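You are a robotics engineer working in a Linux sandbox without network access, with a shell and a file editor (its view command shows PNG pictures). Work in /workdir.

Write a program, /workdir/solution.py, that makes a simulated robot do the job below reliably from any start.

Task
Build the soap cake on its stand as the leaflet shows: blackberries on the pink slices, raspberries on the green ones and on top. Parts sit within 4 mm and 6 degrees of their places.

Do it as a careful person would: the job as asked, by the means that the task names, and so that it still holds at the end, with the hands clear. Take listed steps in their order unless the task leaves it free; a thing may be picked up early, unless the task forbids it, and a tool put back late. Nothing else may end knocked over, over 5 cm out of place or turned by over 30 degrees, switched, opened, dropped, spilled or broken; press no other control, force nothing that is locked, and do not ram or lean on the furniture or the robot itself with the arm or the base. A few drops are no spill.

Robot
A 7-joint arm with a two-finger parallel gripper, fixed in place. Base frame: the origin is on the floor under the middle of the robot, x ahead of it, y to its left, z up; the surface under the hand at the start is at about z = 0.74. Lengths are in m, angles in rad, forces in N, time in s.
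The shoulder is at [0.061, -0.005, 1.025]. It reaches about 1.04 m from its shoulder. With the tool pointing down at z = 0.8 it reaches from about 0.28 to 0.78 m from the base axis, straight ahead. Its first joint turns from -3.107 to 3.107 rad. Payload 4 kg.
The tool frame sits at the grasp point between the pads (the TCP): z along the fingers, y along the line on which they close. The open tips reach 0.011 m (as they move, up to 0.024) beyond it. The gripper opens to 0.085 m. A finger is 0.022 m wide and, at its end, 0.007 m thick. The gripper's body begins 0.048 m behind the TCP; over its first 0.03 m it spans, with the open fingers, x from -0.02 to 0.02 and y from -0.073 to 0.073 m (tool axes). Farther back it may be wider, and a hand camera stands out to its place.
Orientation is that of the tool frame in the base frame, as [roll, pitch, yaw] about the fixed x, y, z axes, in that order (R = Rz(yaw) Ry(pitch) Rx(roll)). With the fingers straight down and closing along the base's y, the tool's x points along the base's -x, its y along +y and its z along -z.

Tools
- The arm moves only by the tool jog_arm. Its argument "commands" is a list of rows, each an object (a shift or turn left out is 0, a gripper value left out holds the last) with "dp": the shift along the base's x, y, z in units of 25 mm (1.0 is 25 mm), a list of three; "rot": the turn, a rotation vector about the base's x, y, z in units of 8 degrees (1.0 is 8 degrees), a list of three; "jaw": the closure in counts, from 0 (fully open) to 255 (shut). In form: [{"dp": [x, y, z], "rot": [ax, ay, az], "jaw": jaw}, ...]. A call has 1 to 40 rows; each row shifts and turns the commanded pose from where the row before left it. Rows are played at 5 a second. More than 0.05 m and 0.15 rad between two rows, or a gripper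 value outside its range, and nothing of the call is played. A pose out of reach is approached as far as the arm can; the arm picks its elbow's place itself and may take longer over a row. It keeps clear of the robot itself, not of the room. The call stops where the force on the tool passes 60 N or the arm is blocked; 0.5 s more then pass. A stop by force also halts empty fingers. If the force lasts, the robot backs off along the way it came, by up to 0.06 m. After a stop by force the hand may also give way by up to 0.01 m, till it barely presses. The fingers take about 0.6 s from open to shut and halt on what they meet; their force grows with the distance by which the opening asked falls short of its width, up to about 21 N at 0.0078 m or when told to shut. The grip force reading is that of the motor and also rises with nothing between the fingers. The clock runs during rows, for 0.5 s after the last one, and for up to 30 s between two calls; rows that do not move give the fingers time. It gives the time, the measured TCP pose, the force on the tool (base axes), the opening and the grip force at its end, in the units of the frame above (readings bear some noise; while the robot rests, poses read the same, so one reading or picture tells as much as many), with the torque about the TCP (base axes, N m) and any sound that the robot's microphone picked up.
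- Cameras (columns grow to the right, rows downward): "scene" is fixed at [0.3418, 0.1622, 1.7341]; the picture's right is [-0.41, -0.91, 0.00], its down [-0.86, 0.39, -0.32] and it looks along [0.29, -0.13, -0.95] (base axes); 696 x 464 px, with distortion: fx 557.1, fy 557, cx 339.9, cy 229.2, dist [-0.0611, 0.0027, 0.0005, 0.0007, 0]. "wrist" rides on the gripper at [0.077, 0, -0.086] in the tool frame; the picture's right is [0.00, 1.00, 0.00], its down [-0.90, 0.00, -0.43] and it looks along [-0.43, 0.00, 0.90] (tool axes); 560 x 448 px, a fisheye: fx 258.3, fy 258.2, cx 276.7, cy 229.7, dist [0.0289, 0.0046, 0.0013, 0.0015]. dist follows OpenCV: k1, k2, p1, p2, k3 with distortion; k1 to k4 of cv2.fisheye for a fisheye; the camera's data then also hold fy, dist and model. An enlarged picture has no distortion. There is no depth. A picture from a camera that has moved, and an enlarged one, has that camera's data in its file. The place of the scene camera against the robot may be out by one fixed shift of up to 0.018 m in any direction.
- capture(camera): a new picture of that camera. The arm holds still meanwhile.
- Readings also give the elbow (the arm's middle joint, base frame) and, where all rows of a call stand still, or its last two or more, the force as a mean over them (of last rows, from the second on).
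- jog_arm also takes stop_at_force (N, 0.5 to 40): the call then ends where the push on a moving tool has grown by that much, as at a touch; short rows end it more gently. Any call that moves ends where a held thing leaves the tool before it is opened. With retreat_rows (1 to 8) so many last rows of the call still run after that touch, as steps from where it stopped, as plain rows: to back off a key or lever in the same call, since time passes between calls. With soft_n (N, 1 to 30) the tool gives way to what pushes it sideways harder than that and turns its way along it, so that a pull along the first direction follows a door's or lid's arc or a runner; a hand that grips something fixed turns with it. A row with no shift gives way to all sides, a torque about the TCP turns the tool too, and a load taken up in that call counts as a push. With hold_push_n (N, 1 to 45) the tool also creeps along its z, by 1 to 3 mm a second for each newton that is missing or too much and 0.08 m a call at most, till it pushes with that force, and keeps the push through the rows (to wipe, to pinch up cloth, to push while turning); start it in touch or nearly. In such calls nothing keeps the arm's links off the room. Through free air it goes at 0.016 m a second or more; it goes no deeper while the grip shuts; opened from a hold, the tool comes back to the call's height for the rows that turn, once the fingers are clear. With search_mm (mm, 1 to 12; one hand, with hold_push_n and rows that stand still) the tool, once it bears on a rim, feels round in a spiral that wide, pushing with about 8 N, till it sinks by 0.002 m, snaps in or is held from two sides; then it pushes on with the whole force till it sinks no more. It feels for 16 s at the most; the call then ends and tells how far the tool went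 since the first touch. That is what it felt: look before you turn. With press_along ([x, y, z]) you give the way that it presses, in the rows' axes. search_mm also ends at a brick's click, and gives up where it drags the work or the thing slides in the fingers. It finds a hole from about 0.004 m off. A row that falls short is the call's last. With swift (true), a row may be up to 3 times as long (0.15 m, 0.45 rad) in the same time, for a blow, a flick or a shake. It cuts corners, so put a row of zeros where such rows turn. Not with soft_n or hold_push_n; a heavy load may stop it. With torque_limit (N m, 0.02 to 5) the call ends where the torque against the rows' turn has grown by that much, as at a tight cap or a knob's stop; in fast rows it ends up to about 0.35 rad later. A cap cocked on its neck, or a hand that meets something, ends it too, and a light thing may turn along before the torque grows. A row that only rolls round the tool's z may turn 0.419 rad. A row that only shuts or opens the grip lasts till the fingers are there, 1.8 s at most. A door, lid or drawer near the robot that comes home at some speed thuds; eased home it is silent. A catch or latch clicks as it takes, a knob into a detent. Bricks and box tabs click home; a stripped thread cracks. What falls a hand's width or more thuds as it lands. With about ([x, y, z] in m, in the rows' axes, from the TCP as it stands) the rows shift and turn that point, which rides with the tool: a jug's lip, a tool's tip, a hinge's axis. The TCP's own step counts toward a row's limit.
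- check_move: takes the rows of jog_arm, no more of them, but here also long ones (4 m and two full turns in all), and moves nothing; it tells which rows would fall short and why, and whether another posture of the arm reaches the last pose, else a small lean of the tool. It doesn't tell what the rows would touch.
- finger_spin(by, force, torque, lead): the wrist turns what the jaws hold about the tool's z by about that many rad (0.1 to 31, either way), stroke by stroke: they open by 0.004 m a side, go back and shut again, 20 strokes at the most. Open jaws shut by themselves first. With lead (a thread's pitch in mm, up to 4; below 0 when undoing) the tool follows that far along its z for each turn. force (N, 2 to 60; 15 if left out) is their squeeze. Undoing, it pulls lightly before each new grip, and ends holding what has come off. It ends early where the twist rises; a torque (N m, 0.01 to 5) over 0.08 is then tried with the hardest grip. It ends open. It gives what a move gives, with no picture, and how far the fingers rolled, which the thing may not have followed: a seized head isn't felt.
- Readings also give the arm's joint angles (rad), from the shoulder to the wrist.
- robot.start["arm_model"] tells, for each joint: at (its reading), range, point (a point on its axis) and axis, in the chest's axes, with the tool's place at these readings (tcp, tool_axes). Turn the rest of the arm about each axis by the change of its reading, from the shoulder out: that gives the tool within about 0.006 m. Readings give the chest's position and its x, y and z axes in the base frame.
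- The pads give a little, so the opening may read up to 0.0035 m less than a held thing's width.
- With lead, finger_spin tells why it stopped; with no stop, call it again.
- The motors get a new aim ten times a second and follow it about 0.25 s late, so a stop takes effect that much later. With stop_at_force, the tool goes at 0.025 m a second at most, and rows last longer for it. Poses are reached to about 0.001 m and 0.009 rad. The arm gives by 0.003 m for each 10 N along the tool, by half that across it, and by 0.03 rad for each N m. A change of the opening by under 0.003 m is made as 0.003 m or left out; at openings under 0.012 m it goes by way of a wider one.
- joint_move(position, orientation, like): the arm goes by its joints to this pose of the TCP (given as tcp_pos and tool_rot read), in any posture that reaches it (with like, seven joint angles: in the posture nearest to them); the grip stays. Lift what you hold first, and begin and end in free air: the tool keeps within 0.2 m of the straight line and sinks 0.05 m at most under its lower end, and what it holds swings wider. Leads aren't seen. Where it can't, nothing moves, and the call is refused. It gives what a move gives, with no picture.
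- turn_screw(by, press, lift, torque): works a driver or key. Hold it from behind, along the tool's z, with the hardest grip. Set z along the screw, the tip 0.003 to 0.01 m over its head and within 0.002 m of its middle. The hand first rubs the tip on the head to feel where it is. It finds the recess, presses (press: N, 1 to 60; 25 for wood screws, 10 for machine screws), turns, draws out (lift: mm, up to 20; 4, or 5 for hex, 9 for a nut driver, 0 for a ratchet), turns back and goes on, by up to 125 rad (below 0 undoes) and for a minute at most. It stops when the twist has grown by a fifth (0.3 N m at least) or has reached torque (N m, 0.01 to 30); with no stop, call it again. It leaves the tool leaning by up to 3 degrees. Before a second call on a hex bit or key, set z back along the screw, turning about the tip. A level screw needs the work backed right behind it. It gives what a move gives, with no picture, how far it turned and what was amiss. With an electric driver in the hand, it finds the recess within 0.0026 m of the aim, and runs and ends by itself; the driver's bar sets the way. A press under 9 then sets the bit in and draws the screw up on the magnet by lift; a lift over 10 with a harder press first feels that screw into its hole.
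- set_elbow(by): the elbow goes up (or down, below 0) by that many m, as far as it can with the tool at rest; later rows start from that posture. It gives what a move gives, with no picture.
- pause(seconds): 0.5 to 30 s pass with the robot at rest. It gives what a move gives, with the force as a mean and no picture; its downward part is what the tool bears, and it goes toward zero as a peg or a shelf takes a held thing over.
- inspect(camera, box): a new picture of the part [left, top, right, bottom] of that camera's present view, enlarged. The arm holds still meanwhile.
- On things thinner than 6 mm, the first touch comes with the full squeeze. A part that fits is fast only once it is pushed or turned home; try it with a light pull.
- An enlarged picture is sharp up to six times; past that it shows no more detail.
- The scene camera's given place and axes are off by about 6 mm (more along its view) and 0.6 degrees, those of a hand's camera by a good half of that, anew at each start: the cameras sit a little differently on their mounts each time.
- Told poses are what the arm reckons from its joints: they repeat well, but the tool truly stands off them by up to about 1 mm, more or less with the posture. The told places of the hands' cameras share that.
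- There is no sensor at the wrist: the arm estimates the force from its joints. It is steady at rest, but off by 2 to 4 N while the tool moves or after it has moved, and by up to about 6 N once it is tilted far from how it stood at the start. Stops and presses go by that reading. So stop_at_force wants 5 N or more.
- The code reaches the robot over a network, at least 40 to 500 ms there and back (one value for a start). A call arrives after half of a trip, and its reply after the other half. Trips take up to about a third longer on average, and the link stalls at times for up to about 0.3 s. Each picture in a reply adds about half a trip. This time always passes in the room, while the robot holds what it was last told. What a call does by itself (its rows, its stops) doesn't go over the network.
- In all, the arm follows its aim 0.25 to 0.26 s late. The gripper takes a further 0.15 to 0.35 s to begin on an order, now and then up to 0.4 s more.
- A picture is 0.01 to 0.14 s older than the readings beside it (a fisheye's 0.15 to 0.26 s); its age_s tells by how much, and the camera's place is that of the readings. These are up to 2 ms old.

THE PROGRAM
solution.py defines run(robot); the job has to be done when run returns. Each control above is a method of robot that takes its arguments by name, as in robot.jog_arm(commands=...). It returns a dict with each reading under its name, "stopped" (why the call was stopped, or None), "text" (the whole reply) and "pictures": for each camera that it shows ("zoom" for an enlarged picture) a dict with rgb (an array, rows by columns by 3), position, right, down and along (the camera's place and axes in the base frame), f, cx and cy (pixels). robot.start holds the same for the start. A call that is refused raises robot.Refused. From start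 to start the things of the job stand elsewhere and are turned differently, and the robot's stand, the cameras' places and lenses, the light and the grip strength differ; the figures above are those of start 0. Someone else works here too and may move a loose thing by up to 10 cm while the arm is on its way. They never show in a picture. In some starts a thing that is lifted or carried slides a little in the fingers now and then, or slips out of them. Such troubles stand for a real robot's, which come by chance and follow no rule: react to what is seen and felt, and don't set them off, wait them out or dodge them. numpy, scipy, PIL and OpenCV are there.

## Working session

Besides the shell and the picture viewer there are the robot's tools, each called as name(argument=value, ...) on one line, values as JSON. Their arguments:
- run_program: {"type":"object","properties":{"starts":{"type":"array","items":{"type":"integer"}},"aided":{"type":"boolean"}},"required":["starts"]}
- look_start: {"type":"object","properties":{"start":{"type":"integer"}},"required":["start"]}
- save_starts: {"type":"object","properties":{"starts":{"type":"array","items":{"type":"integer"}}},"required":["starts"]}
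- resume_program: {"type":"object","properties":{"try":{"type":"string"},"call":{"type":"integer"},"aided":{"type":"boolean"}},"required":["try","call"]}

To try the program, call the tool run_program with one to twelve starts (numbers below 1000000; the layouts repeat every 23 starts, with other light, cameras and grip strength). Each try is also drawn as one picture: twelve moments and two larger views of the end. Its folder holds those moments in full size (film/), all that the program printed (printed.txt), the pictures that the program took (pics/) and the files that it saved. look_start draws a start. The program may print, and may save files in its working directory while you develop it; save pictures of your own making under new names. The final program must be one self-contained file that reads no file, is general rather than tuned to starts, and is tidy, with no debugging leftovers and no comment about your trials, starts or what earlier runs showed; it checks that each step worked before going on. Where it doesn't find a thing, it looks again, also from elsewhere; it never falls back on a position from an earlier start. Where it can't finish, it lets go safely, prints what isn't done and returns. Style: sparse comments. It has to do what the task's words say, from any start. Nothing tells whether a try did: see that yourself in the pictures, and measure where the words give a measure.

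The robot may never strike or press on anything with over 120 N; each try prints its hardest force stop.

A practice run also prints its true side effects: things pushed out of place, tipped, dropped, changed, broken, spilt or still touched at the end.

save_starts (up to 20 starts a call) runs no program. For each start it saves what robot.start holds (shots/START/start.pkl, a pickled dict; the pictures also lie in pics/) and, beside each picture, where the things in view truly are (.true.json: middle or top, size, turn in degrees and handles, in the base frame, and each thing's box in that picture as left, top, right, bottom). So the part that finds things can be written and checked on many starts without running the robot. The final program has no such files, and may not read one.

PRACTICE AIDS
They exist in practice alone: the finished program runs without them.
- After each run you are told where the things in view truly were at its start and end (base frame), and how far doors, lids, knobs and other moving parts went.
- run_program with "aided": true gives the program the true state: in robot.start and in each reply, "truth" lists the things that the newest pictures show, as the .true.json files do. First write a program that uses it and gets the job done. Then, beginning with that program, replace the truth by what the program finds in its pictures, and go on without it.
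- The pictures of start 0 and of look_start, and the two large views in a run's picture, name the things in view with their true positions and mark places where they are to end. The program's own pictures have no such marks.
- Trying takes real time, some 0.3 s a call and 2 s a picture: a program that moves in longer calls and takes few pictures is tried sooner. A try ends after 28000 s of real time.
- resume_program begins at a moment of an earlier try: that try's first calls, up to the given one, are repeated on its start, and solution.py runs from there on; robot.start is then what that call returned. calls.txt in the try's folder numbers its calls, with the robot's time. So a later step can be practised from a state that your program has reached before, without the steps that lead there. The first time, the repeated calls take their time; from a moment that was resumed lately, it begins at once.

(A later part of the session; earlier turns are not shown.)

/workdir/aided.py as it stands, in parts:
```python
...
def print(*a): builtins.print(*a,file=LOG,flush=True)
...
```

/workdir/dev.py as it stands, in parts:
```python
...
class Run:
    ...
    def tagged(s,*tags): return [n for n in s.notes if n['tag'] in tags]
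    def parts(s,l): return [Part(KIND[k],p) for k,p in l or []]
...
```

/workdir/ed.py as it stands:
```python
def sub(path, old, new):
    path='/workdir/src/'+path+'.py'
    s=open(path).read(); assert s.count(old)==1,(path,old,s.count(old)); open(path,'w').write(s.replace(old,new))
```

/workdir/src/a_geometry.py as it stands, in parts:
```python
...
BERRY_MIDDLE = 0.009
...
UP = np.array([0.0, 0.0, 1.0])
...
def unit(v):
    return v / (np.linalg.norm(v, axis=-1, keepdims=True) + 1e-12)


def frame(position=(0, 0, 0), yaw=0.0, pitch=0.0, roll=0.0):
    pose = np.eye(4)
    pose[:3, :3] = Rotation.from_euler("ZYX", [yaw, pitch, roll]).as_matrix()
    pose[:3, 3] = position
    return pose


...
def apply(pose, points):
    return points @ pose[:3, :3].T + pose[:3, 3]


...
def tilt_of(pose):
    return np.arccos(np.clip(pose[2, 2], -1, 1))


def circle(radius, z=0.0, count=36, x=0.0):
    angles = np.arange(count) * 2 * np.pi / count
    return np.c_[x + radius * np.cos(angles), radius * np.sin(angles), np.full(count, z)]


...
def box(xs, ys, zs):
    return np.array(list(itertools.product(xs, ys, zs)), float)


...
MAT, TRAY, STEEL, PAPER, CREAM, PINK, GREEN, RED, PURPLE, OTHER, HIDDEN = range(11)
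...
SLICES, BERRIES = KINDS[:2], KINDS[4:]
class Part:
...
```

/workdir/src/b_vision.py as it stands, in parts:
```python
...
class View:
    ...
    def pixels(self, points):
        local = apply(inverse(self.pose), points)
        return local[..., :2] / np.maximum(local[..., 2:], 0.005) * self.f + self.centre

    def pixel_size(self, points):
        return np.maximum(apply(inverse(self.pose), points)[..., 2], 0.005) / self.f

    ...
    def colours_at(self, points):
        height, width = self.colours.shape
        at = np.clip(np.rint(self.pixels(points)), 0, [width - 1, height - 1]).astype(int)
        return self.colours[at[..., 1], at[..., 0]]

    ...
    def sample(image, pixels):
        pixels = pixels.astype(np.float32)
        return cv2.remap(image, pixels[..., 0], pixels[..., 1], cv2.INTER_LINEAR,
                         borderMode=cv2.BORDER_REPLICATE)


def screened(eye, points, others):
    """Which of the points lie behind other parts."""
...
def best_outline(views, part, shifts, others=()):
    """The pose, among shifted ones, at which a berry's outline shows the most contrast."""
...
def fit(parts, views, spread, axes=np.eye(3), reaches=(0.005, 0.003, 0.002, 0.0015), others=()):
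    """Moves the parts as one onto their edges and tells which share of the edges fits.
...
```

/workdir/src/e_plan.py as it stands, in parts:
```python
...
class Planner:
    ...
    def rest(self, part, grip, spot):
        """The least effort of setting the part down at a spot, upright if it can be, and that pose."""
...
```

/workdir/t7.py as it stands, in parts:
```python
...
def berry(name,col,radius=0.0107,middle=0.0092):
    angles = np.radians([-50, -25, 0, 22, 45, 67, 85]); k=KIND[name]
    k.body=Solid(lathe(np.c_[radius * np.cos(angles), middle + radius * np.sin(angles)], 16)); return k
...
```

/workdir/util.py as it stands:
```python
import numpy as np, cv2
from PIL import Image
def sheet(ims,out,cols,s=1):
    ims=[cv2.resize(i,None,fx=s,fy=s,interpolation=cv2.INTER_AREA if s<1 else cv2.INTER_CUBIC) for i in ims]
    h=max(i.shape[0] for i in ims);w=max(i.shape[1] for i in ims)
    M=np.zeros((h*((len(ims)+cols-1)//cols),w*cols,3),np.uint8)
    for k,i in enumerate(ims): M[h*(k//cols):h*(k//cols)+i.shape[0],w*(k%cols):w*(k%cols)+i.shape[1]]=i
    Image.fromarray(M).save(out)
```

```bash
cd /workdir && python - <<'EOF'
from ed import sub
sub('a_geometry','''[(0.0087, 0), (0.0103, 0.0035), (0.0109, 0.008), (0.0102, 0.0125), (0.0079, 0.0165),
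                  (0.0045, 0.0192), (0.001, 0.0202)]''','''[(0.0094, 0), (0.0107, 0.003), (0.0109, 0.0075), (0.01, 0.012), (0.0076, 0.016),
                  (0.0043, 0.0188), (0.001, 0.0198)]''')
sub('b_vision','''def robust_weights(''','''def bare_foot(views, berry, others=()):
    """The pose in which a berry's smooth foot would show best, and how rough that spot is against the rest."""
    centre = apply(berry.pose, BERRY_MIDDLE * UP)
    poses = np.array([frame(centre, yaw, tilt) @ frame(-BERRY_MIDDLE * UP) for yaw, tilt in itertools.product(
        np.radians(range(0, 360, 6)), np.radians(range(70, 181, 6)))])
    foot = np.vstack([circle(0.002, count=6), circle(0.004, count=10), circle(0.0055, count=14)])
    points = foot @ poses[:, :3, :3].transpose(0, 2, 1) + poses[:, None, :3, 3]
    skin = apply(berry.pose, berry.kind.spots[:, :3])
    total, weight = P[3], P[3]
    for view in views:
        blur = 0.001 / view.pixel_size(centre)
        rough = abs(cv2.GaussianBlur(view.light, (0, 0), P[0] * blur) - cv2.GaussianBlur(view.light, (0, 0), P[1] * blur))
        toward = unit(view.eye - centre)
        clear = (view.colours_at(skin) != HIDDEN) & ~screened(view.eye, skin, others)
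        facing = unit(skin - centre) @ toward > 0.5
        if clear[facing].mean() > 0.8:
            usual = view.sample(rough, view.pixels(skin[clear & facing])[None]).mean()
            shown = np.maximum(-poses[:, :3, 2] @ toward - P[2], 0)
            total += shown * view.sample(rough, view.pixels(points)).mean(1) / usual
            weight += shown
    roughness = total / weight
    return poses[np.argmin(roughness)], np.min(roughness)


P = [0.25, 0.8, 0.3, 0.1]


def robust_weights(''')
EOF
cat > t21.py <<'EOF'
from dev import *
def others_of(R,n,p): return [q for q in R.parts(n['cake'])+R.parts(n['loose']) if np.abs(q.middle-p.middle).max()>0.009]
data=[]
s=np.arange(-.007,.0071,.001)
for run in [f'012_start{i}' for i in range(1,5)]:
    R=Run(run)
    for n in R.tagged('measure','locate'):
        p=R.parts(n['parts'])[0]
        if p.kind not in BERRIES or n['values']['n']<3: continue
        V=[R.view(n['view']+k) for k in range(3)]
        T=[t for v in V for t in v.truth if 'berry' in t['name'] and np.linalg.norm(np.array(t['centre'])-p.middle)<0.012]
        o=others_of(R,n,p); p.pose=best_outline(V,p,box(s,s,[0]),o); fit([p],V,np.array([0.002,0.002,0.002,0,0,0]),reaches=(0.002,0.0015),others=o)
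        data.append((run[-1]+'v%d'%n['view'],V,p,o,T[0]['tilt'] if T else 0))
for run,tag in (('014_start0','upright'),('014_start1','upright'),('015_start0','lying'),('015_start1','lying')):
    R=Run(run); ns=R.tagged(tag); p=R.parts(ns[0]['parts'])[0]; V=[R.view(n['view']) for n in ns]
    fit([p],V,np.array([0.003,0.003,0.003,0,0,0]))
    for sel in ((0,2,3),(1,2,3),(2,3),(0,1,4)): data.append((run[2]+run[-1]+str(sel),[V[i] for i in sel],Part(p.kind,p.pose),[],104*(tag=='lying')))
for par in ([0.25,0.8,0.3,0.1],[0.15,0.5,0.3,0.1],[0.35,1.2,0.3,0.1],[0.25,0.8,0.15,0.1],[0.25,0.8,0.3,0.03]):
    P[:]=par; up=[];ly=[]
    for name,V,p,o,tilt in data:
        pose,r=bare_foot(V,p,o)
        (ly if tilt>20 else up).append((round(r.item(),2),name,p.kind.name[0],tilt,round(np.degrees(tilt_of(pose))),round(np.degrees(np.arctan2(pose[1,2],pose[0,2])))))
    print(par,len(up),'upright lowest',[u[:3] for u in sorted(up)[:5]]); print('    lying',*[f"{l[0]}({l[4]},{l[5]})" for l in ly])
print([l[1:4] for l in ly])
EOF
python t21.py
```

```text
[0.25, 0.8, 0.3, 0.1] 108 upright lowest [(0.52, '3v132', 'r'), (0.6, '3v132', 'r'), (0.6, '41(0, 2, 3)', 'r'), (0.6, '4v158', 'r'), (0.61, '3v119', 'r')]
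    lying 0.78(112,-174) 0.83(94,78) 0.78(106,54) 0.79(118,60) 0.66(106,-126) 0.7(112,-174) 0.65(124,78) 0.7(130,78) 0.25(94,180) 0.48(118,180) 0.65(112,90) 0.28(94,180) 0.25(94,174) 0.57(118,174) 0.68(130,150) 0.24(94,174)
[0.15, 0.5, 0.3, 0.1] 108 upright lowest [(0.54, '41(0, 1, 4)', 'r'), (0.57, '40(0, 2, 3)', 'b'), (0.58, '3v132', 'r'), (0.58, '41(0, 2, 3)', 'r'), (0.6, '41(1, 2, 3)', 'r')]
    lying 0.85(112,-168) 0.76(94,78) 0.78(106,30) 0.74(106,48) 0.64(118,-162) 0.79(172,-60) 0.65(130,30) 0.69(118,12) 0.23(94,180) 0.42(118,180) 0.7(154,-96) 0.24(94,180) 0.25(94,174) 0.52(112,-156) 0.68(118,114) 0.22(100,162)
[0.35, 1.2, 0.3, 0.1] 108 upright lowest [(0.53, '3v132', 'r'), (0.57, '3v101', 'b'), (0.58, '4v158', 'r'), (0.6, '3v119', 'r'), (0.6, '3v132', 'b')]
    lying 0.77(112,-174) 0.83(112,-54) 0.79(112,-54) 0.76(112,108) 0.69(136,90) 0.64(112,-174) 0.71(106,180) 0.71(130,48) 0.32(106,180) 0.58(118,-162) 0.66(112,90) 0.34(88,180) 0.3(88,174) 0.64(118,-168) 0.66(130,150) 0.31(88,174)
[0.25, 0.8, 0.15, 0.1] 108 upright lowest [(0.52, '3v132', 'r'), (0.57, '41(0, 1, 4)', 'r'), (0.59, '3v119', 'r'), (0.59, '3v132', 'r'), (0.59, '41(0, 2, 3)', 'r')]
    lying 0.75(88,-162) 0.77(94,78) 0.74(94,78) 0.77(94,78) 0.64(106,-126) 0.69(112,-174) 0.65(124,78) 0.71(118,12) 0.22(94,180) 0.47(106,-162) 0.64(112,90) 0.27(88,180) 0.22(94,174) 0.56(112,180) 0.67(106,60) 0.22(88,168)
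[0.25, 0.8, 0.3, 0.03] 108 upright lowest [(0.45, '3v132', 'r'), (0.54, '3v119', 'r'), (0.54, '3v132', 'r'), (0.54, '4v142', 'r'), (0.54, '4v158', 'r')]
    lying 0.73(100,174) 0.75(94,78) 0.71(94,78) 0.75(94,78) 0.6(106,-126) 0.64(112,-174) 0.58(124,78) 0.65(130,78) 0.15(94,180) 0.38(118,180) 0.6(112,90) 0.17(88,-174) 0.14(88,174) 0.47(118,174) 0.61(130,150) 0.15(88,180)
[('1v89', 'b', 66), ('1v101', 'b', 65), ('1v108', 'b', 67), ('1v115', 'b', 69), ('1v123', 'b', 89), ('1v139', 'b', 105), ('1v162', 'b', 105), ('1v170', 'b', 105), ('50(0, 2, 3)', 'b', 104), ('50(1, 2, 3)', 'b', 104), ('50(2, 3)', 'b', 104), ('50(0, 1, 4)', 'b', 104), ('51(0, 2, 3)', 'r', 104), ('51(1, 2, 3)', 'r', 104), ('51(2, 3)', 'r', 104), ('51(0, 1, 4)', 'r', 104)]
```

```bash
cd /workdir && ls && wc -l src/*.py && cat mk.sh && cat src/a_geometry.py
```

```text
__pycache__
aided.py
ana.py
base.py
calls.py
col.py
col2.py
dev.py
ed.py
ev.sh
f.sh
fit2.py
fit3.py
fit_slice.py
fit_stand.py
geo.py
mk.sh
mont.py
pics
runs
shots
solution.py
src
src_011
start0
t1.py
t10.py
t11.py
t12.py
t13.py
t14.py
t15.py
t16.py
t17.py
t18.py
t19.py
t2.py
t20.py
t21.py
t3.py
t4.py
t5.py
t6.py
t7.py
t8.py
t9.py
tmp
util.py
x1.py
  294 src/a_geometry.py
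  395 src/b_vision.py
  286 src/c_bench.py
  122 src/d_arm.py
  109 src/e_plan.py
  438 src/f_job.py
   82 src/z_debug.py
 1726 total
#!/bin/bash
cd /workdir && cat src/[a-y]_*.py src/z_debug.py $1 > solution.py && python -m py_compile solution.py && wc -l solution.py
"""Builds the soap cake on its stand, guided by the wrist camera.

Every part has a small 3-D model. Its colours find it in a picture and its edges
give its pose: on the table, in the fingers and at last on the cake.
"""
import functools
import itertools

import cv2
import numpy as np
from scipy.spatial import ConvexHull
from scipy.spatial.transform import Rotation

TABLE = 0.740
TRAY_FLOOR = 0.004
STAND_FLOOR = 0.046
SLICE_RADIUS = 0.056
RING_HEIGHT = 0.007
BERRY_MIDDLE = 0.009
TOLERANCE, TURN_TOLERANCE = 0.004, np.radians(6)
UP = np.array([0.0, 0.0, 1.0])
FLIP = np.diag([1.0, -1.0, -1.0, 1.0])


# ---------------------------------------------------------------- geometry

def wrap(angle, period=2 * np.pi):
    return (angle + period / 2) % period - period / 2


def unit(v):
    return v / (np.linalg.norm(v, axis=-1, keepdims=True) + 1e-12)


def frame(position=(0, 0, 0), yaw=0.0, pitch=0.0, roll=0.0):
    pose = np.eye(4)
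    pose[:3, :3] = Rotation.from_euler("ZYX", [yaw, pitch, roll]).as_matrix()
    pose[:3, 3] = position
    return pose


def shifted(pose, by):
    pose = pose.copy()
    pose[:3, 3] += by
    return pose


def twist(step, centre=np.zeros(3)):
    """The motion that turns by step[3:] about centre and shifts by step[:3]."""
    pose = np.eye(4)
    pose[:3, :3] = Rotation.from_rotvec(step[3:]).as_matrix()
    pose[:3, 3] = step[:3] + centre - pose[:3, :3] @ centre
    return pose


def inverse(pose):
    return np.linalg.inv(pose)


def apply(pose, points):
    return points @ pose[:3, :3].T + pose[:3, 3]


def turn_between(a, b):
    return Rotation.from_matrix(b[:3, :3] @ a[:3, :3].T).as_rotvec()


def yaw_of(pose):
    return np.arctan2(pose[1, 0], pose[0, 0])


def tilt_of(pose):
    return np.arccos(np.clip(pose[2, 2], -1, 1))


def circle(radius, z=0.0, count=36, x=0.0):
    angles = np.arange(count) * 2 * np.pi / count
    return np.c_[x + radius * np.cos(angles), radius * np.sin(angles), np.full(count, z)]


def lathe(profile, count=36, x=0.0):
    return np.vstack([circle(r, z, count, x) for r, z in profile])


def box(xs, ys, zs):
    return np.array(list(itertools.product(xs, ys, zs)), float)


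def along_loop(corners, spacing):
    """Evenly spaced points on a closed polygon, with its direction at each."""
    sides = np.roll(corners, -1, axis=0) - corners
    lengths = np.linalg.norm(sides, axis=1)
    ends = np.cumsum(lengths)
    at = np.arange(spacing / 2, ends[-1], spacing)
    side = np.searchsorted(ends, at)
    directions = unit(sides)[side]
    return corners[side] + directions * (at - ends[side] + lengths[side])[:, None], directions


class Solid:
    """A convex body."""

    def __init__(self, points):
        hull = ConvexHull(points)
        self.corners = points[hull.vertices]
        _, first = np.unique(hull.equations.round(4) + 0.0, axis=0, return_index=True)
        self.normals, self.offsets = hull.equations[first, :3], hull.equations[first, 3]
        self.middle = (points.min(0) + points.max(0)) / 2
        self.radius = np.linalg.norm(points - self.middle, axis=1).max()

    def distance(self, points):
        return (points @ self.normals.T + self.offsets).max(-1)

    def exit(self, points, directions, margin=0.0):
        """How far each ray runs till it leaves the body; 0 where it misses."""
        gap = margin - points @ self.normals.T - self.offsets
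        rate = directions @ self.normals.T + 1e-12
        enter = np.where(rate < 0, gap / rate, -np.inf).max(-1)
        leave = np.where(rate > 0, gap / rate, np.inf).min(-1)
        return np.where(enter < leave, np.maximum(leave, 0), 0)


# ---------------------------------------------------------------- the parts

MAT, TRAY, STEEL, PAPER, CREAM, PINK, GREEN, RED, PURPLE, OTHER, HIDDEN = range(11)

# Hues are (log R/G, log B/G) less those of the mat.
HUES = {
    MAT: [(0, 0), (0.08, -0.05), (0.06, 0.06)],
    TRAY: [(-0.28, 0.19)],
    STEEL: [(-0.365, 0.245)],
    PAPER: [(-0.21, 0.11)],
    CREAM: [(-0.21, 0.02), (-0.26, -0.12), (-0.15, -0.02), (-0.33, -0.02)],
    PINK: [(0.33, 0.21), (0.48, 0.2)],
    GREEN: [(-0.75, -0.03)],
    RED: [(0.72, 0.12), (1.0, 0.1)],
    PURPLE: [(0.0, 0.56), (0.2, 0.85)],
    OTHER: [(-0.52, 0.42), (-0.1, -0.22), (0.28, -0.28)],
}
PUREST = {STEEL: (-0.42, 0.28), CREAM: (-0.26, -0.03), PINK: (0.65, 0.2),
          GREEN: (-0.95, -0.05), RED: (1.1, 0.1), PURPLE: (0.3, 1.0)}


class Kind:
    """The model of a part, with its origin in the middle of its foot and z up."""

    def __init__(self, name, colour, body, width=0.0, grip_height=0.0, grip_depth=0.007, seat=0.0):
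        self.name, self.colour, self.width, self.seat = name, colour, width, seat
        self.grip_height, self.grip_depth = grip_height, grip_depth
        self.body = self.solid = Solid(body)
        self.height = body[:, 2].max()
        self.ring = None
        self.round = True
        self.spots = np.zeros((0, 8))   # point, normal, colour, area
        self.lines = np.zeros((0, 9))   # point, direction away from the colour, normal

    def add_spots(self, points, normals, colour, area):
        rest = np.broadcast_to(normals, points.shape), np.tile([colour, area], (len(points), 1))
        self.spots = np.vstack([self.spots, np.hstack([points, *rest])])

    def add_line(self, points, away, normals):
        rest = np.broadcast_to(away, points.shape), np.broadcast_to(normals, points.shape)
        self.lines = np.vstack([self.lines, np.hstack([points, *rest])])

    def add_faces(self, outline, levels, ring_x, ring_inner):
        """Colours of a prism with a ring of piped cream on its top."""
        pitch = np.ptp(outline[:, 0]) / 11
        rim, directions = along_loop(outline, 1.5 * pitch)
        for z in levels:
            self.add_spots(rim + z * UP, np.cross(directions, UP), self.colour, 3)
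        steps = np.arange(-7, 8) * pitch
        grid = box(steps, steps, [0])
        grid = grid[self.body.distance(grid + self.height / 2 * UP) < -0.002]
        radius = np.hypot(grid[:, 0] - ring_x, grid[:, 1])
        bare = (radius < ring_inner - 0.002) | (radius > ring_inner + 0.009)
        self.add_spots(grid[::2], -UP, self.colour, 2)
        self.add_spots(grid[bare] + self.height * UP, UP, self.colour, 1.5)

        top, out = self.height, circle(1, count=18)
        self.add_spots(circle(ring_inner + 0.0037, top + 0.005, 18, ring_x), UP, CREAM, 2.5)
        self.add_spots(circle(ring_inner + 0.005, top + 0.004, 18, ring_x), unit(out + 0.3 * UP), CREAM, 2)
        ring = lathe([(ring_inner + 0.0078, top), (ring_inner + 0.0078, top + 0.004),
                      (ring_inner + 0.005, top + RING_HEIGHT)], 16, ring_x)
        self.ring = Solid(ring)
        self.solid = Solid(np.vstack([self.body.corners, ring]))


def slice_kind(name, colour):
    inner, outer, gap, half, height = 0.030, 0.082, 0.0015, np.pi / 8, 0.047
    nose = inner * np.tan(half) - gap / np.cos(half)
    arc = np.linspace(-1, 1, 7) * (half - gap / outer)
    outline = np.vstack([[inner, nose, 0], [inner, -nose, 0],
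                         outer * np.c_[np.cos(arc), np.sin(arc), 0 * arc]]) - [SLICE_RADIUS, 0, 0]
    kind = Kind(name, colour, np.vstack([outline, outline + height * UP]), 0.052, 0.025, 0.011, 0.0012)
    kind.round = False
    kind.add_faces(outline, (0.007, 0.023, 0.040), kind.seat, 0.012)
    rim, directions = along_loop(outline, 0.005)
    for stripe, side in itertools.product((0.0148, 0.0315), (-1, 1)):
        kind.add_line(rim + (stripe + 0.0022 * side) * UP, -side * UP, np.cross(directions, UP))
    return kind


def drum_kind(name, colour, radius, height, ring_inner, grip_height):
    profile = [(radius - 0.0018, 0), (radius, 0.0018), (radius, height)]
    kind = Kind(name, colour, lathe(profile, 24), 2 * radius, grip_height)
    kind.add_faces(circle(radius), height * np.array([0.5, 0.7, 0.9]), 0, ring_inner)
    if colour == CREAM:
        profile += [(radius - 0.0012, height + 0.004), (radius - 0.004, height + 0.006)]
        kind.body, kind.ring = Solid(lathe(profile, 24)), None
    else:
        kind.add_line(circle(radius, height), UP, circle(1))
        kind.add_line(circle(ring_inner, height + 0.002), circle(1), UP)
    return kind


def berry_kind(name, colour):
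    body = lathe([(0.0094, 0), (0.0107, 0.003), (0.0109, 0.0075), (0.01, 0.012), (0.0076, 0.016),
                  (0.0043, 0.0188), (0.001, 0.0198)], 16)
    kind = Kind(name, colour, body, 0.02, 0.002)
    outward = unit(body - BERRY_MIDDLE * UP)
    kind.add_spots(body - 0.0015 * outward, outward, colour, 1)
    kind.solid = Solid(lathe([(0.011, 0), (0.011, 0.012), (0.005, 0.021)], 8))
    return kind


def stand_kind():
    kind = Kind("stand", STEEL, lathe([(0.094, 0.037), (0.094, 0.045), (0.0915, 0.052)], 60))
    kind.solid = Solid(lathe([(0.095, 0), (0.095, 0.052)], 24))
    return kind


PINK_SLICE = slice_kind("pink slice", PINK)
GREEN_SLICE = slice_kind("green slice", GREEN)
CORE = drum_kind("core", CREAM, 0.0281, 0.069, 0.020, 0.056)
TIER = drum_kind("tier", PINK, 0.0187, 0.028, 0.0112, 0.010)
BLACKBERRY = berry_kind("blackberry", PURPLE)
RASPBERRY = berry_kind("raspberry", RED)
STAND = stand_kind()
KINDS = (PINK_SLICE, GREEN_SLICE, CORE, TIER, BLACKBERRY, RASPBERRY)
SLICES, BERRIES = KINDS[:2], KINDS[4:]


class Part:
    def __init__(self, kind, pose):
        self.kind, self.pose = kind, pose
        self.match = 1.0

    @property
    def middle(self):
        return apply(self.pose, self.kind.solid.middle)

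    @property
    def corners(self):
        return apply(self.pose, self.kind.solid.corners)

    def distance(self, points):
        return self.kind.solid.distance(apply(inverse(self.pose), points))

    def exit(self, points, directions, margin=0.0):
        local = apply(inverse(self.pose), points)
        return self.kind.solid.exit(local, directions @ self.pose[:3, :3], margin)


# ---------------------------------------------------------------- the hand

def tip_depth(opening):
    """How far the fingertips reach beyond the TCP."""
    return np.sqrt(0.05715 ** 2 - (opening / 2 - 0.0051) ** 2) - 0.0325


def finger_pieces(opening):
    """Corner points of the convex pieces of both fingers and the palm, in tool axes."""
    y, z = opening / 2, tip_depth(opening)
    tip = box((-0.011, 0.011), (y, y + 0.007), [z])
    pad = box((-0.011, 0.011), (y, y + 0.012), [z - 0.032])
    joint = box((-0.014, 0.014), (y + 0.002, y + 0.031), [z - 0.047])
    link = box((-0.020, 0.020), (y + 0.010, y + 0.031), [z - 0.043])
    root = box((-0.020, 0.020), (0.006, max(0.045, y + 0.031)), [-0.070])
    pieces = [np.vstack(pair) for pair in ((tip, pad), (pad, joint), (link, root))]
    pieces += [piece * [1, -1, 1] for piece in pieces]
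    return pieces + [box((-0.020, 0.020), (-0.04, 0.04), (-0.048, -0.078))]


@functools.lru_cache(maxsize=64)
def hand_points(opening):
    """Points on the fingers, the body and the camera, in tool axes."""
    body = box((-0.04, 0.04), (-0.045, 0.045), (-0.075, -0.16))
    camera = box((0.04, 0.102), (-0.025, 0.025), (-0.072, -0.125))
    corners = np.array(finger_pieces(opening) + [body, camera])
    a, b = np.triu_indices(8, 1)
    points = [corners, (corners[:, a] + corners[:, b]) / 2]
    return np.unique(np.concatenate(points, axis=1).reshape(-1, 3).round(4), axis=0)
```

```bash
cd /workdir && cat src/b_vision.py
```

```text
# ---------------------------------------------------------------- seeing

def colour_table():
    names = np.array([name for name, hues in HUES.items() for _ in hues], np.uint8)
    hues = np.concatenate(list(HUES.values()))
    grid = np.stack(np.mgrid[-128:128, -128:128], -1) / 100
    return names[np.linalg.norm(grid[:, :, None] - hues, axis=-1).argmin(-1)]


COLOUR_TABLE = colour_table()
LIKENESS = np.eye(HIDDEN + 1)   # of the colour expected and the colour seen
LIKENESS[CREAM, PAPER] = LIKENESS[RED, PINK] = LIKENESS[PINK, RED] = 0.7
LIKENESS[PINK, MAT] = LIKENESS[CREAM, TRAY] = 0.25


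def log_colours(rgb):
    """The hue and the brightness of each pixel."""
    log = np.log(cv2.GaussianBlur(rgb.astype(np.float32), (0, 0), 0.8) + 2)
    return log[..., ::2] - log[..., 1:2], log.mean(-1)


def camera_pose(picture):
    pose = np.eye(4)
    axes = np.array([picture["right"], picture["down"], picture["along"]]).T
    pose[:3, :3] = Rotation.from_matrix(axes).as_matrix()
    pose[:3, 3] = picture["position"]
    return pose


class Camera:
    """What is known of the wrist camera: its told mount, that mount's error, its colour cast."""

    def __init__(self, picture, tool):
        self.lens = picture
        self.mount = inverse(tool) @ camera_pose(picture)
        self.error = np.eye(4)
        self.cast = np.zeros(2, np.float32)

    def balance(self, views):
        """Takes the colour cast from the mat, the commonest reddish brown."""
        hues = np.vstack([view.hue[::4, ::4].reshape(-1, 2) for view in views])
        self.cast[:] = 0.24, -0.15
        for radius in (0.17, 0.12, 0.08, 0.05):
            self.cast[:] = np.median(hues[np.linalg.norm(hues - self.cast, axis=1) < radius], 0)
        for view in views:
            view.sort_colours()

    def window(self, tool, points):
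        """A square of the fisheye picture that holds these points."""
        local = apply(inverse(tool @ self.mount), points)
        angle = np.arccos(unit(local)[:, 2:])
        pixels = unit(local[:, :2]) * angle * (1 + self.lens["dist"][0] * angle ** 2)
        pixels = pixels * self.lens["f"] + [self.lens["cx"], self.lens["cy"]]
        middle = (pixels.min(0) + pixels.max(0)) / 2
        half = np.clip(np.ptp(pixels, axis=0).max() / 2, 45, 165)
        height, width = self.lens["rgb"].shape[:2]
        middle = np.clip(middle, half + 20, [width - half - 20, height - half - 20])
        return [int(v) for v in np.r_[middle - half, middle + half]]


class View:
    """An enlarged wrist picture, sorted into colours."""

    def __init__(self, camera, picture, tool, opening):
        self.camera, self.tool = camera, tool
        self.f, self.centre = picture["f"], np.array([picture["cx"], picture["cy"]])
        self.hue, self.light = log_colours(picture["rgb"])
        self.opening = opening
        self.sort_colours()

    def sort_colours(self):
        self.hidden = np.zeros(self.light.shape, np.uint8)
        for piece in finger_pieces(self.opening):
            self.paint(self.hidden, apply(self.tool, piece), 1, margin=0.001)
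        self.hidden[[0, -1]] = self.hidden[:, [0, -1]] = 1
        tints = self.hue[::4, ::4][self.hidden[::4, ::4] == 0] - self.camera.cast
        mat = tints[np.linalg.norm(tints, axis=1) < 0.13]
        self.cast = self.camera.cast + 0.5 * mat.sum(0) / (len(mat) + 200)
        cell = np.clip(np.rint((self.hue - self.cast) * 100) + 128, 0, 255).astype(int)
        self.colours = np.where(self.hidden, HIDDEN, COLOUR_TABLE[cell[..., 0], cell[..., 1]])

    @property
    def pose(self):
        return self.tool @ self.camera.mount @ self.camera.error

    @property
    def eye(self):
        return self.pose[:3, 3]

    def pixels(self, points):
        local = apply(inverse(self.pose), points)
        return local[..., :2] / np.maximum(local[..., 2:], 0.005) * self.f + self.centre

    def pixel_size(self, points):
        return np.maximum(apply(inverse(self.pose), points)[..., 2], 0.005) / self.f

    def rays(self, pixels):
        flat = (pixels - self.centre) / self.f
        return np.concatenate([flat, np.ones_like(flat[..., :1])], -1) @ self.pose[:3, :3].T

    def on_level(self, pixels, z):
        rays = self.rays(pixels)
        return self.eye + rays * (z - self.eye[2]) / np.minimum(rays[..., 2:], -0.05)

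    def colours_at(self, points):
        height, width = self.colours.shape
        at = np.clip(np.rint(self.pixels(points)), 0, [width - 1, height - 1]).astype(int)
        return self.colours[at[..., 1], at[..., 0]]

    def silhouette(self, corners):
        return corners[cv2.convexHull(self.pixels(corners).astype(np.float32), returnPoints=False)[:, 0]]

    def paint(self, image, points, value, margin=0.0):
        """Fills the outline of a convex body."""
        outline = cv2.convexHull(np.clip(self.pixels(points), -9999, 9999).round().astype(np.int32))
        cv2.fillConvexPoly(image, outline, value)
        if margin:
            thickness = 2 * margin / self.pixel_size(points.mean(0))
            cv2.polylines(image, [outline], True, value, int(np.clip(thickness, 1, 200)))

    def foreign(self, kind, lanes):
        """How unlike a kind's colour the picture is along lines of pixels, side by side."""
        hue = np.mean([self.sample(self.hue, lane) for lane in lanes], 0) - self.cast
        foreign = np.linalg.norm(hue - PUREST[kind.colour], axis=-1)
        if kind in BERRIES:
            foreign = np.maximum(foreign, 0.45)
        if kind is BLACKBERRY:
            foreign += 0.3 * np.mean([self.sample(self.light, lane) for lane in lanes], 0)
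        return foreign

    @staticmethod
    def sample(image, pixels):
        pixels = pixels.astype(np.float32)
        return cv2.remap(image, pixels[..., 0], pixels[..., 1], cv2.INTER_LINEAR,
                         borderMode=cv2.BORDER_REPLICATE)


def screened(eye, points, others):
    """Which of the points lie behind other parts."""
    toward = unit(eye - points)
    hidden = np.zeros(len(points), bool)
    for other in others:
        hidden |= other.exit(points, toward, 0.0005) > 0.002
    return hidden


def agreement(view, kind, poses, others=()):
    """For each pose, the share of the model that shows its colour and the share in sight."""
    spots, turns = kind.spots, poses[:, :3, :3].transpose(0, 2, 1)
    points = spots[:, :3] @ turns + poses[:, None, :3, 3]
    facing = (spots[:, 3:6] @ turns * unit(view.eye - points[:, :1])).sum(-1)
    weights = np.maximum(facing, 0) * spots[:, 7]
    colours = view.colours_at(points)
    seen = weights * (colours != HIDDEN)
    if others:
        seen *= ~screened(view.eye, points.mean(0), others)
    total = weights.sum(1)
    matching = (seen * LIKENESS[spots[:, 6].astype(int), colours]).sum(1)
    return (matching + 0.5 * 0.02 * total) / (seen.sum(1) + 0.02 * total), seen.sum(1) / total


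def best_pose(view, kind, poses, span, step, axes=np.eye(3)[:2], others=()):
    """The best match among the poses, each shifted over ever finer grids along two axes."""
    poses = np.array(poses)
    for keep in (8, 3, 1):
        steps = np.arange(-span, span + step / 2, step)
        shifts = box(steps, steps, [0])[:, :2] @ axes
        tried = np.repeat(poses[:, None], len(shifts), axis=1)
        tried[..., :3, 3] += shifts
        share, seen = agreement(view, kind, tried.reshape(-1, 4, 4), others)
        scores = (share * (0.7 + 0.3 * seen)).reshape(len(poses), -1) - np.linalg.norm(shifts, axis=1)
        best = np.argsort(-scores.max(1))[:keep]
        poses = tried[best, scores[best].argmax(1)]
        span, step = step, step / 2
    return poses[0], scores.max()


def any_poses(views, kind, centre):
    """Poses near the centre, any way up, that match all the views well."""
    random = np.random.default_rng(0)
    turning = kind not in BERRIES

    def scatter(poses, count, shift, turn):
        poses = np.repeat(poses, count, axis=0)
        middles = poses[:, :3, :3] @ kind.solid.middle + poses[:, :3, 3]
        turns = Rotation.from_rotvec(random.normal(0, turn * turning, (len(poses), 3))).as_matrix()
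        poses[:, :3, :3] = turns @ poses[:, :3, :3]
        poses[:, :3, 3] = random.normal(middles, shift) - poses[:, :3, :3] @ kind.solid.middle
        return poses.reshape(-1, count, 4, 4)

    tried = scatter(frame(centre - kind.solid.middle)[None], 4000, 0.006, 9).reshape(-1, 1, 4, 4)
    for keep, scale in ((80, 1), (60, 0.8), (40, 0.6), (25, 0.4), (15, 0.25), (12, 0.15), (10, 0)):
        results = [agreement(view, kind, tried.reshape(-1, 4, 4)) for view in views]
        scores = sum(share * (0.7 + 0.3 * seen) for share, seen in results).reshape(len(tried), -1)
        best = np.argsort(-scores.max(1))[:600]
        poses = tried[best, scores[best].argmax(1)]
        axes = poses[:, :3, 2 * kind.round:3].reshape(len(poses), -1)
        repeats = np.triu(np.linalg.norm(axes - axes[:, None], axis=-1) < 0.35, 1).any(0)
        poses = poses[~repeats][:keep]
        tried = np.hstack([poses[:, None], scatter(poses, 50, 0.005 * scale, 0.22 * scale)])
    return poses


def colour_share(views, part, others=()):
    """The share of the part in sight that shows its colours, and the most of it that a view shows."""
    share, seen = np.array([agreement(view, part.kind, part.pose[None], others) for view in views])[..., 0].T
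    return np.average(share, weights=seen + 1e-6), seen.max()


def spill(view, part):
    """The share of a band round the part's outline that has the part's colour too."""
    points = along_loop(view.silhouette(part.corners), 0.002)[0]
    outward = points - part.middle
    sight = unit(part.middle - view.eye)
    outward = unit(outward - np.outer(outward @ sight, sight))
    return np.mean(view.colours_at(points + 0.004 * outward) == part.kind.colour)


def spun(pose, centre, angles):
    return [twist(np.r_[0, 0, 0, angle * UP], centre) @ pose for angle in angles]


def model_edges(view, part, others):
    """Points on the part's visible edges, and in the picture the way out of its colour."""
    kind = part.kind
    corners = apply(part.pose, kind.body.corners)
    points, directions = along_loop(view.silhouette(corners), kind.body.radius / 18)
    away = np.cross(directions, view.eye - points)
    away *= np.sign(((points - corners.mean(0)) * away).sum(1))[:, None]
    if kind.ring:
        eye, local = apply(inverse(part.pose), view.eye), apply(inverse(part.pose), points)
        beyond = local - 0.03 * unit(eye - local)
        clear = kind.ring.exit(beyond, unit(eye - local), 0.0012) == 0
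        points, away = points[clear], away[clear]

    lines = apply(part.pose, kind.lines[:, :3])
    line_away, normals = (kind.lines[:, k:k + 3] @ part.pose[:3, :3].T for k in (3, 6))
    toward = unit(view.eye - lines)
    across = np.cross(np.cross(line_away, normals), toward)
    across *= np.sign((across * line_away).sum(1))[:, None]
    facing = (normals * toward).sum(1) > 0.25
    points, away = np.vstack([points, lines[facing]]), unit(np.vstack([away, across[facing]]))

    keep = (view.colours_at(points) != HIDDEN) & ~screened(view.eye, points, others)
    return points[keep], unit(away[keep] @ view.pose[:3, :2])


def find_edges(view, part, reach, others=()):
    """Model points, the normals of the sight planes through the edges found near them, and
    how many points were tried."""
    points, outward = model_edges(view, part, others)
    if not len(points):
        return points, points, 0
    pixels, sideways = view.pixels(points), outward[:, ::-1] * [1, -1]
    reach = reach / view.pixel_size(points)[:, None]
    step = np.maximum(reach / 14, 0.5)
    offsets = step * np.arange(-18, 19)
    line = pixels[:, None] + offsets[..., None] * outward[:, None]
    lanes = [line + (k * step * sideways)[:, None] for k in (-3, 0, 3)]
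    foreign = view.foreign(part.kind, lanes)

    def rise(values):
        sums = values[:, :-2] + values[:, 1:-1] + values[:, 2:]
        return (sums[:, 4:] - sums[:, :-4]) / 3

    strength = rise(foreign)
    if part.kind.colour == CREAM:
        strength += 0.15 * abs(rise(view.sample(view.light, line)))
    covered = view.sample(view.hidden, line)
    strength[(covered[:, :-6] | covered[:, 6:]) > 0] = 0
    offsets, rows = offsets[:, 3:-3], np.arange(len(points))
    peak = (strength * np.exp(-(offsets / np.maximum(reach, 3)) ** 2))[:, 1:-1].argmax(1) + 1
    before, top, after = (strength[rows, peak + k] for k in (-1, 0, 1))
    between = np.clip((after - before) / (2 * np.maximum(2 * top - before - after, 1e-6)), -1, 1)
    found = pixels + outward * (offsets[rows, peak] + between * step[:, 0])[:, None]
    normals = unit(np.cross(view.rays(found), view.rays(found + sideways)))
    return points[top > 0.035], normals[top > 0.035], len(points)


def best_outline(views, part, shifts, others=()):
    """The pose, among shifted ones, at which a berry's outline shows the most contrast."""
    scores = -2 * np.linalg.norm(shifts, axis=1)
    for view in views:
        points, outward = model_edges(view, part, others)
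        if len(points):
            pixels, step = view.pixels(points + shifts[:, None]), 0.001 * outward / view.pixel_size(part.middle)
            inside, outside = ([pixels + side * k * step for k in (0.7, 1.5, 2.5)] for side in (-1, 1))
            contrast = view.foreign(part.kind, outside) - view.foreign(part.kind, inside)
            clear = (view.sample(view.hidden, inside[-1]) | view.sample(view.hidden, outside[-1])) == 0
            scores += (contrast * clear).sum(1) / 100
    return shifted(part.pose, shifts[scores.argmax()])


def bare_foot(views, berry, others=()):
    """The pose in which a berry's smooth foot would show best, and how rough that spot is against the rest."""
    centre = apply(berry.pose, BERRY_MIDDLE * UP)
    poses = np.array([frame(centre, yaw, tilt) @ frame(-BERRY_MIDDLE * UP) for yaw, tilt in itertools.product(
        np.radians(range(0, 360, 6)), np.radians(range(70, 181, 6)))])
    foot = np.vstack([circle(0.002, count=6), circle(0.004, count=10), circle(0.0055, count=14)])
    points = foot @ poses[:, :3, :3].transpose(0, 2, 1) + poses[:, None, :3, 3]
    skin = apply(berry.pose, berry.kind.spots[:, :3])
    total, weight = P[3], P[3]
    for view in views:
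        blur = 0.001 / view.pixel_size(centre)
        rough = abs(cv2.GaussianBlur(view.light, (0, 0), P[0] * blur) - cv2.GaussianBlur(view.light, (0, 0), P[1] * blur))
        toward = unit(view.eye - centre)
        clear = (view.colours_at(skin) != HIDDEN) & ~screened(view.eye, skin, others)
        facing = unit(skin - centre) @ toward > 0.5
        if clear[facing].mean() > 0.8:
            usual = view.sample(rough, view.pixels(skin[clear & facing])[None]).mean()
            shown = np.maximum(-poses[:, :3, 2] @ toward - P[2], 0)
            total += shown * view.sample(rough, view.pixels(points)).mean(1) / usual
            weight += shown
    roughness = total / weight
    return poses[np.argmin(roughness)], np.min(roughness)


P = [0.25, 0.8, 0.3, 0.1]


def robust_weights(misses, pixel, reach):
    noise = np.maximum(np.maximum(0.0003, 0.6 * pixel), reach / 5)
    return 1 / np.hypot(noise, misses) / 2


def fit(parts, views, spread, axes=np.eye(3), reaches=(0.005, 0.003, 0.002, 0.0015), others=()):
    """Moves the parts as one onto their edges and tells which share of the edges fits.

    spread is how far they may be off, along and about the axes."""
    prior = np.kron(np.eye(2), axes.T) / np.maximum(spread, 1e-6)[:, None]
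    centre, total, share = parts[0].middle, np.zeros(6), 0.0
    for reach in reaches:
        found, tried = [], 0
        for view, part in itertools.product(views, parts):
            screens = [other for other in (*parts, *others) if other is not part]
            points, normals, count = find_edges(view, part, reach, screens)
            found.append(np.c_[normals, np.cross(points - centre, normals),
                               ((points - view.eye) * normals).sum(1), view.pixel_size(points)])
            tried += count
        found = np.vstack(found)
        slopes, misses, pixel = found[:, :6], found[:, 6], found[:, 7]
        step = np.zeros(6)
        for _ in range(4):
            weights = robust_weights(misses + slopes @ step, pixel, reach)
            step = np.linalg.lstsq(np.vstack([slopes * weights[:, None], prior]),
                                   -np.r_[misses * weights, prior @ total], rcond=None)[0]
        for part in parts:
            part.pose = twist(step, centre) @ part.pose
        centre, total = centre + step[:3], total + step
        share = (abs(misses + slopes @ step) < np.maximum(0.001, 1.5 * pixel)).sum() / max(tried, 20)
    return share


def calibrate(camera, stand, views):
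    """Finds the error of the camera's mount and the stand's place from views of its rim."""
    spread = np.array([0.005] * 3 + [0.01] * 3 + [0.05, 0.05, 0.0005])
    total, share = np.zeros(9), 0.0
    for reach in (0.012, 0.008, 0.005, 0.003, 0.002, 0.002):
        found, tried = [], 0
        for view in views:
            points, normals, count = find_edges(view, stand, reach)
            sight, axes = points - view.eye, view.pose[:3, :3]
            found.append(np.c_[-normals @ axes, np.cross(normals, sight) @ axes, normals,
                               (sight * normals).sum(1), view.pixel_size(points)])
            tried += count
        found = np.vstack(found)
        slopes, misses, pixel = found[:, :9], found[:, 9], found[:, 10]
        step = np.zeros(9)
        for _ in range(4):
            weights = robust_weights(misses + slopes @ step, pixel, reach) / 3
            step = np.linalg.lstsq(np.vstack([slopes * weights[:, None], np.diag(1 / spread)]),
                                   -np.r_[misses * weights, total / spread], rcond=None)[0]
        camera.error = camera.error @ twist(step[:6])
        stand.pose = shifted(stand.pose, step[6:])
        total += step
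        share = (abs(misses + slopes @ step) < 0.001).sum() / max(tried, 20)
    return share


def rib_yaw(stand, views):
    """The stand's turn, within half a slice of the base's axes, from its eight ribs."""
    angles = np.radians(np.arange(0, 360, 0.25))
    spokes = np.c_[np.cos(angles), np.sin(angles), 0 * angles]
    points = np.linspace(0.040, 0.076, 20)[:, None, None] * spokes
    points += stand.pose[:3, 3] + (STAND_FLOOR + 0.002) * UP
    contrast = 0
    for view in views:
        light = view.sample(view.light, view.pixels(points))
        ridge = abs(light - (np.roll(light, 14, 1) + np.roll(light, -14, 1)) / 2)
        contrast += np.minimum(ridge, 0.15) * (view.colours_at(points) != HIDDEN)
    folded = contrast.mean(0).reshape(8, -1).mean(0)
    folded = sum(np.roll(folded, k) * np.exp(-(k / 10) ** 2) for k in range(-25, 26))
    return wrap(angles[folded.argmax()] - np.pi / 8, np.pi / 4)
```

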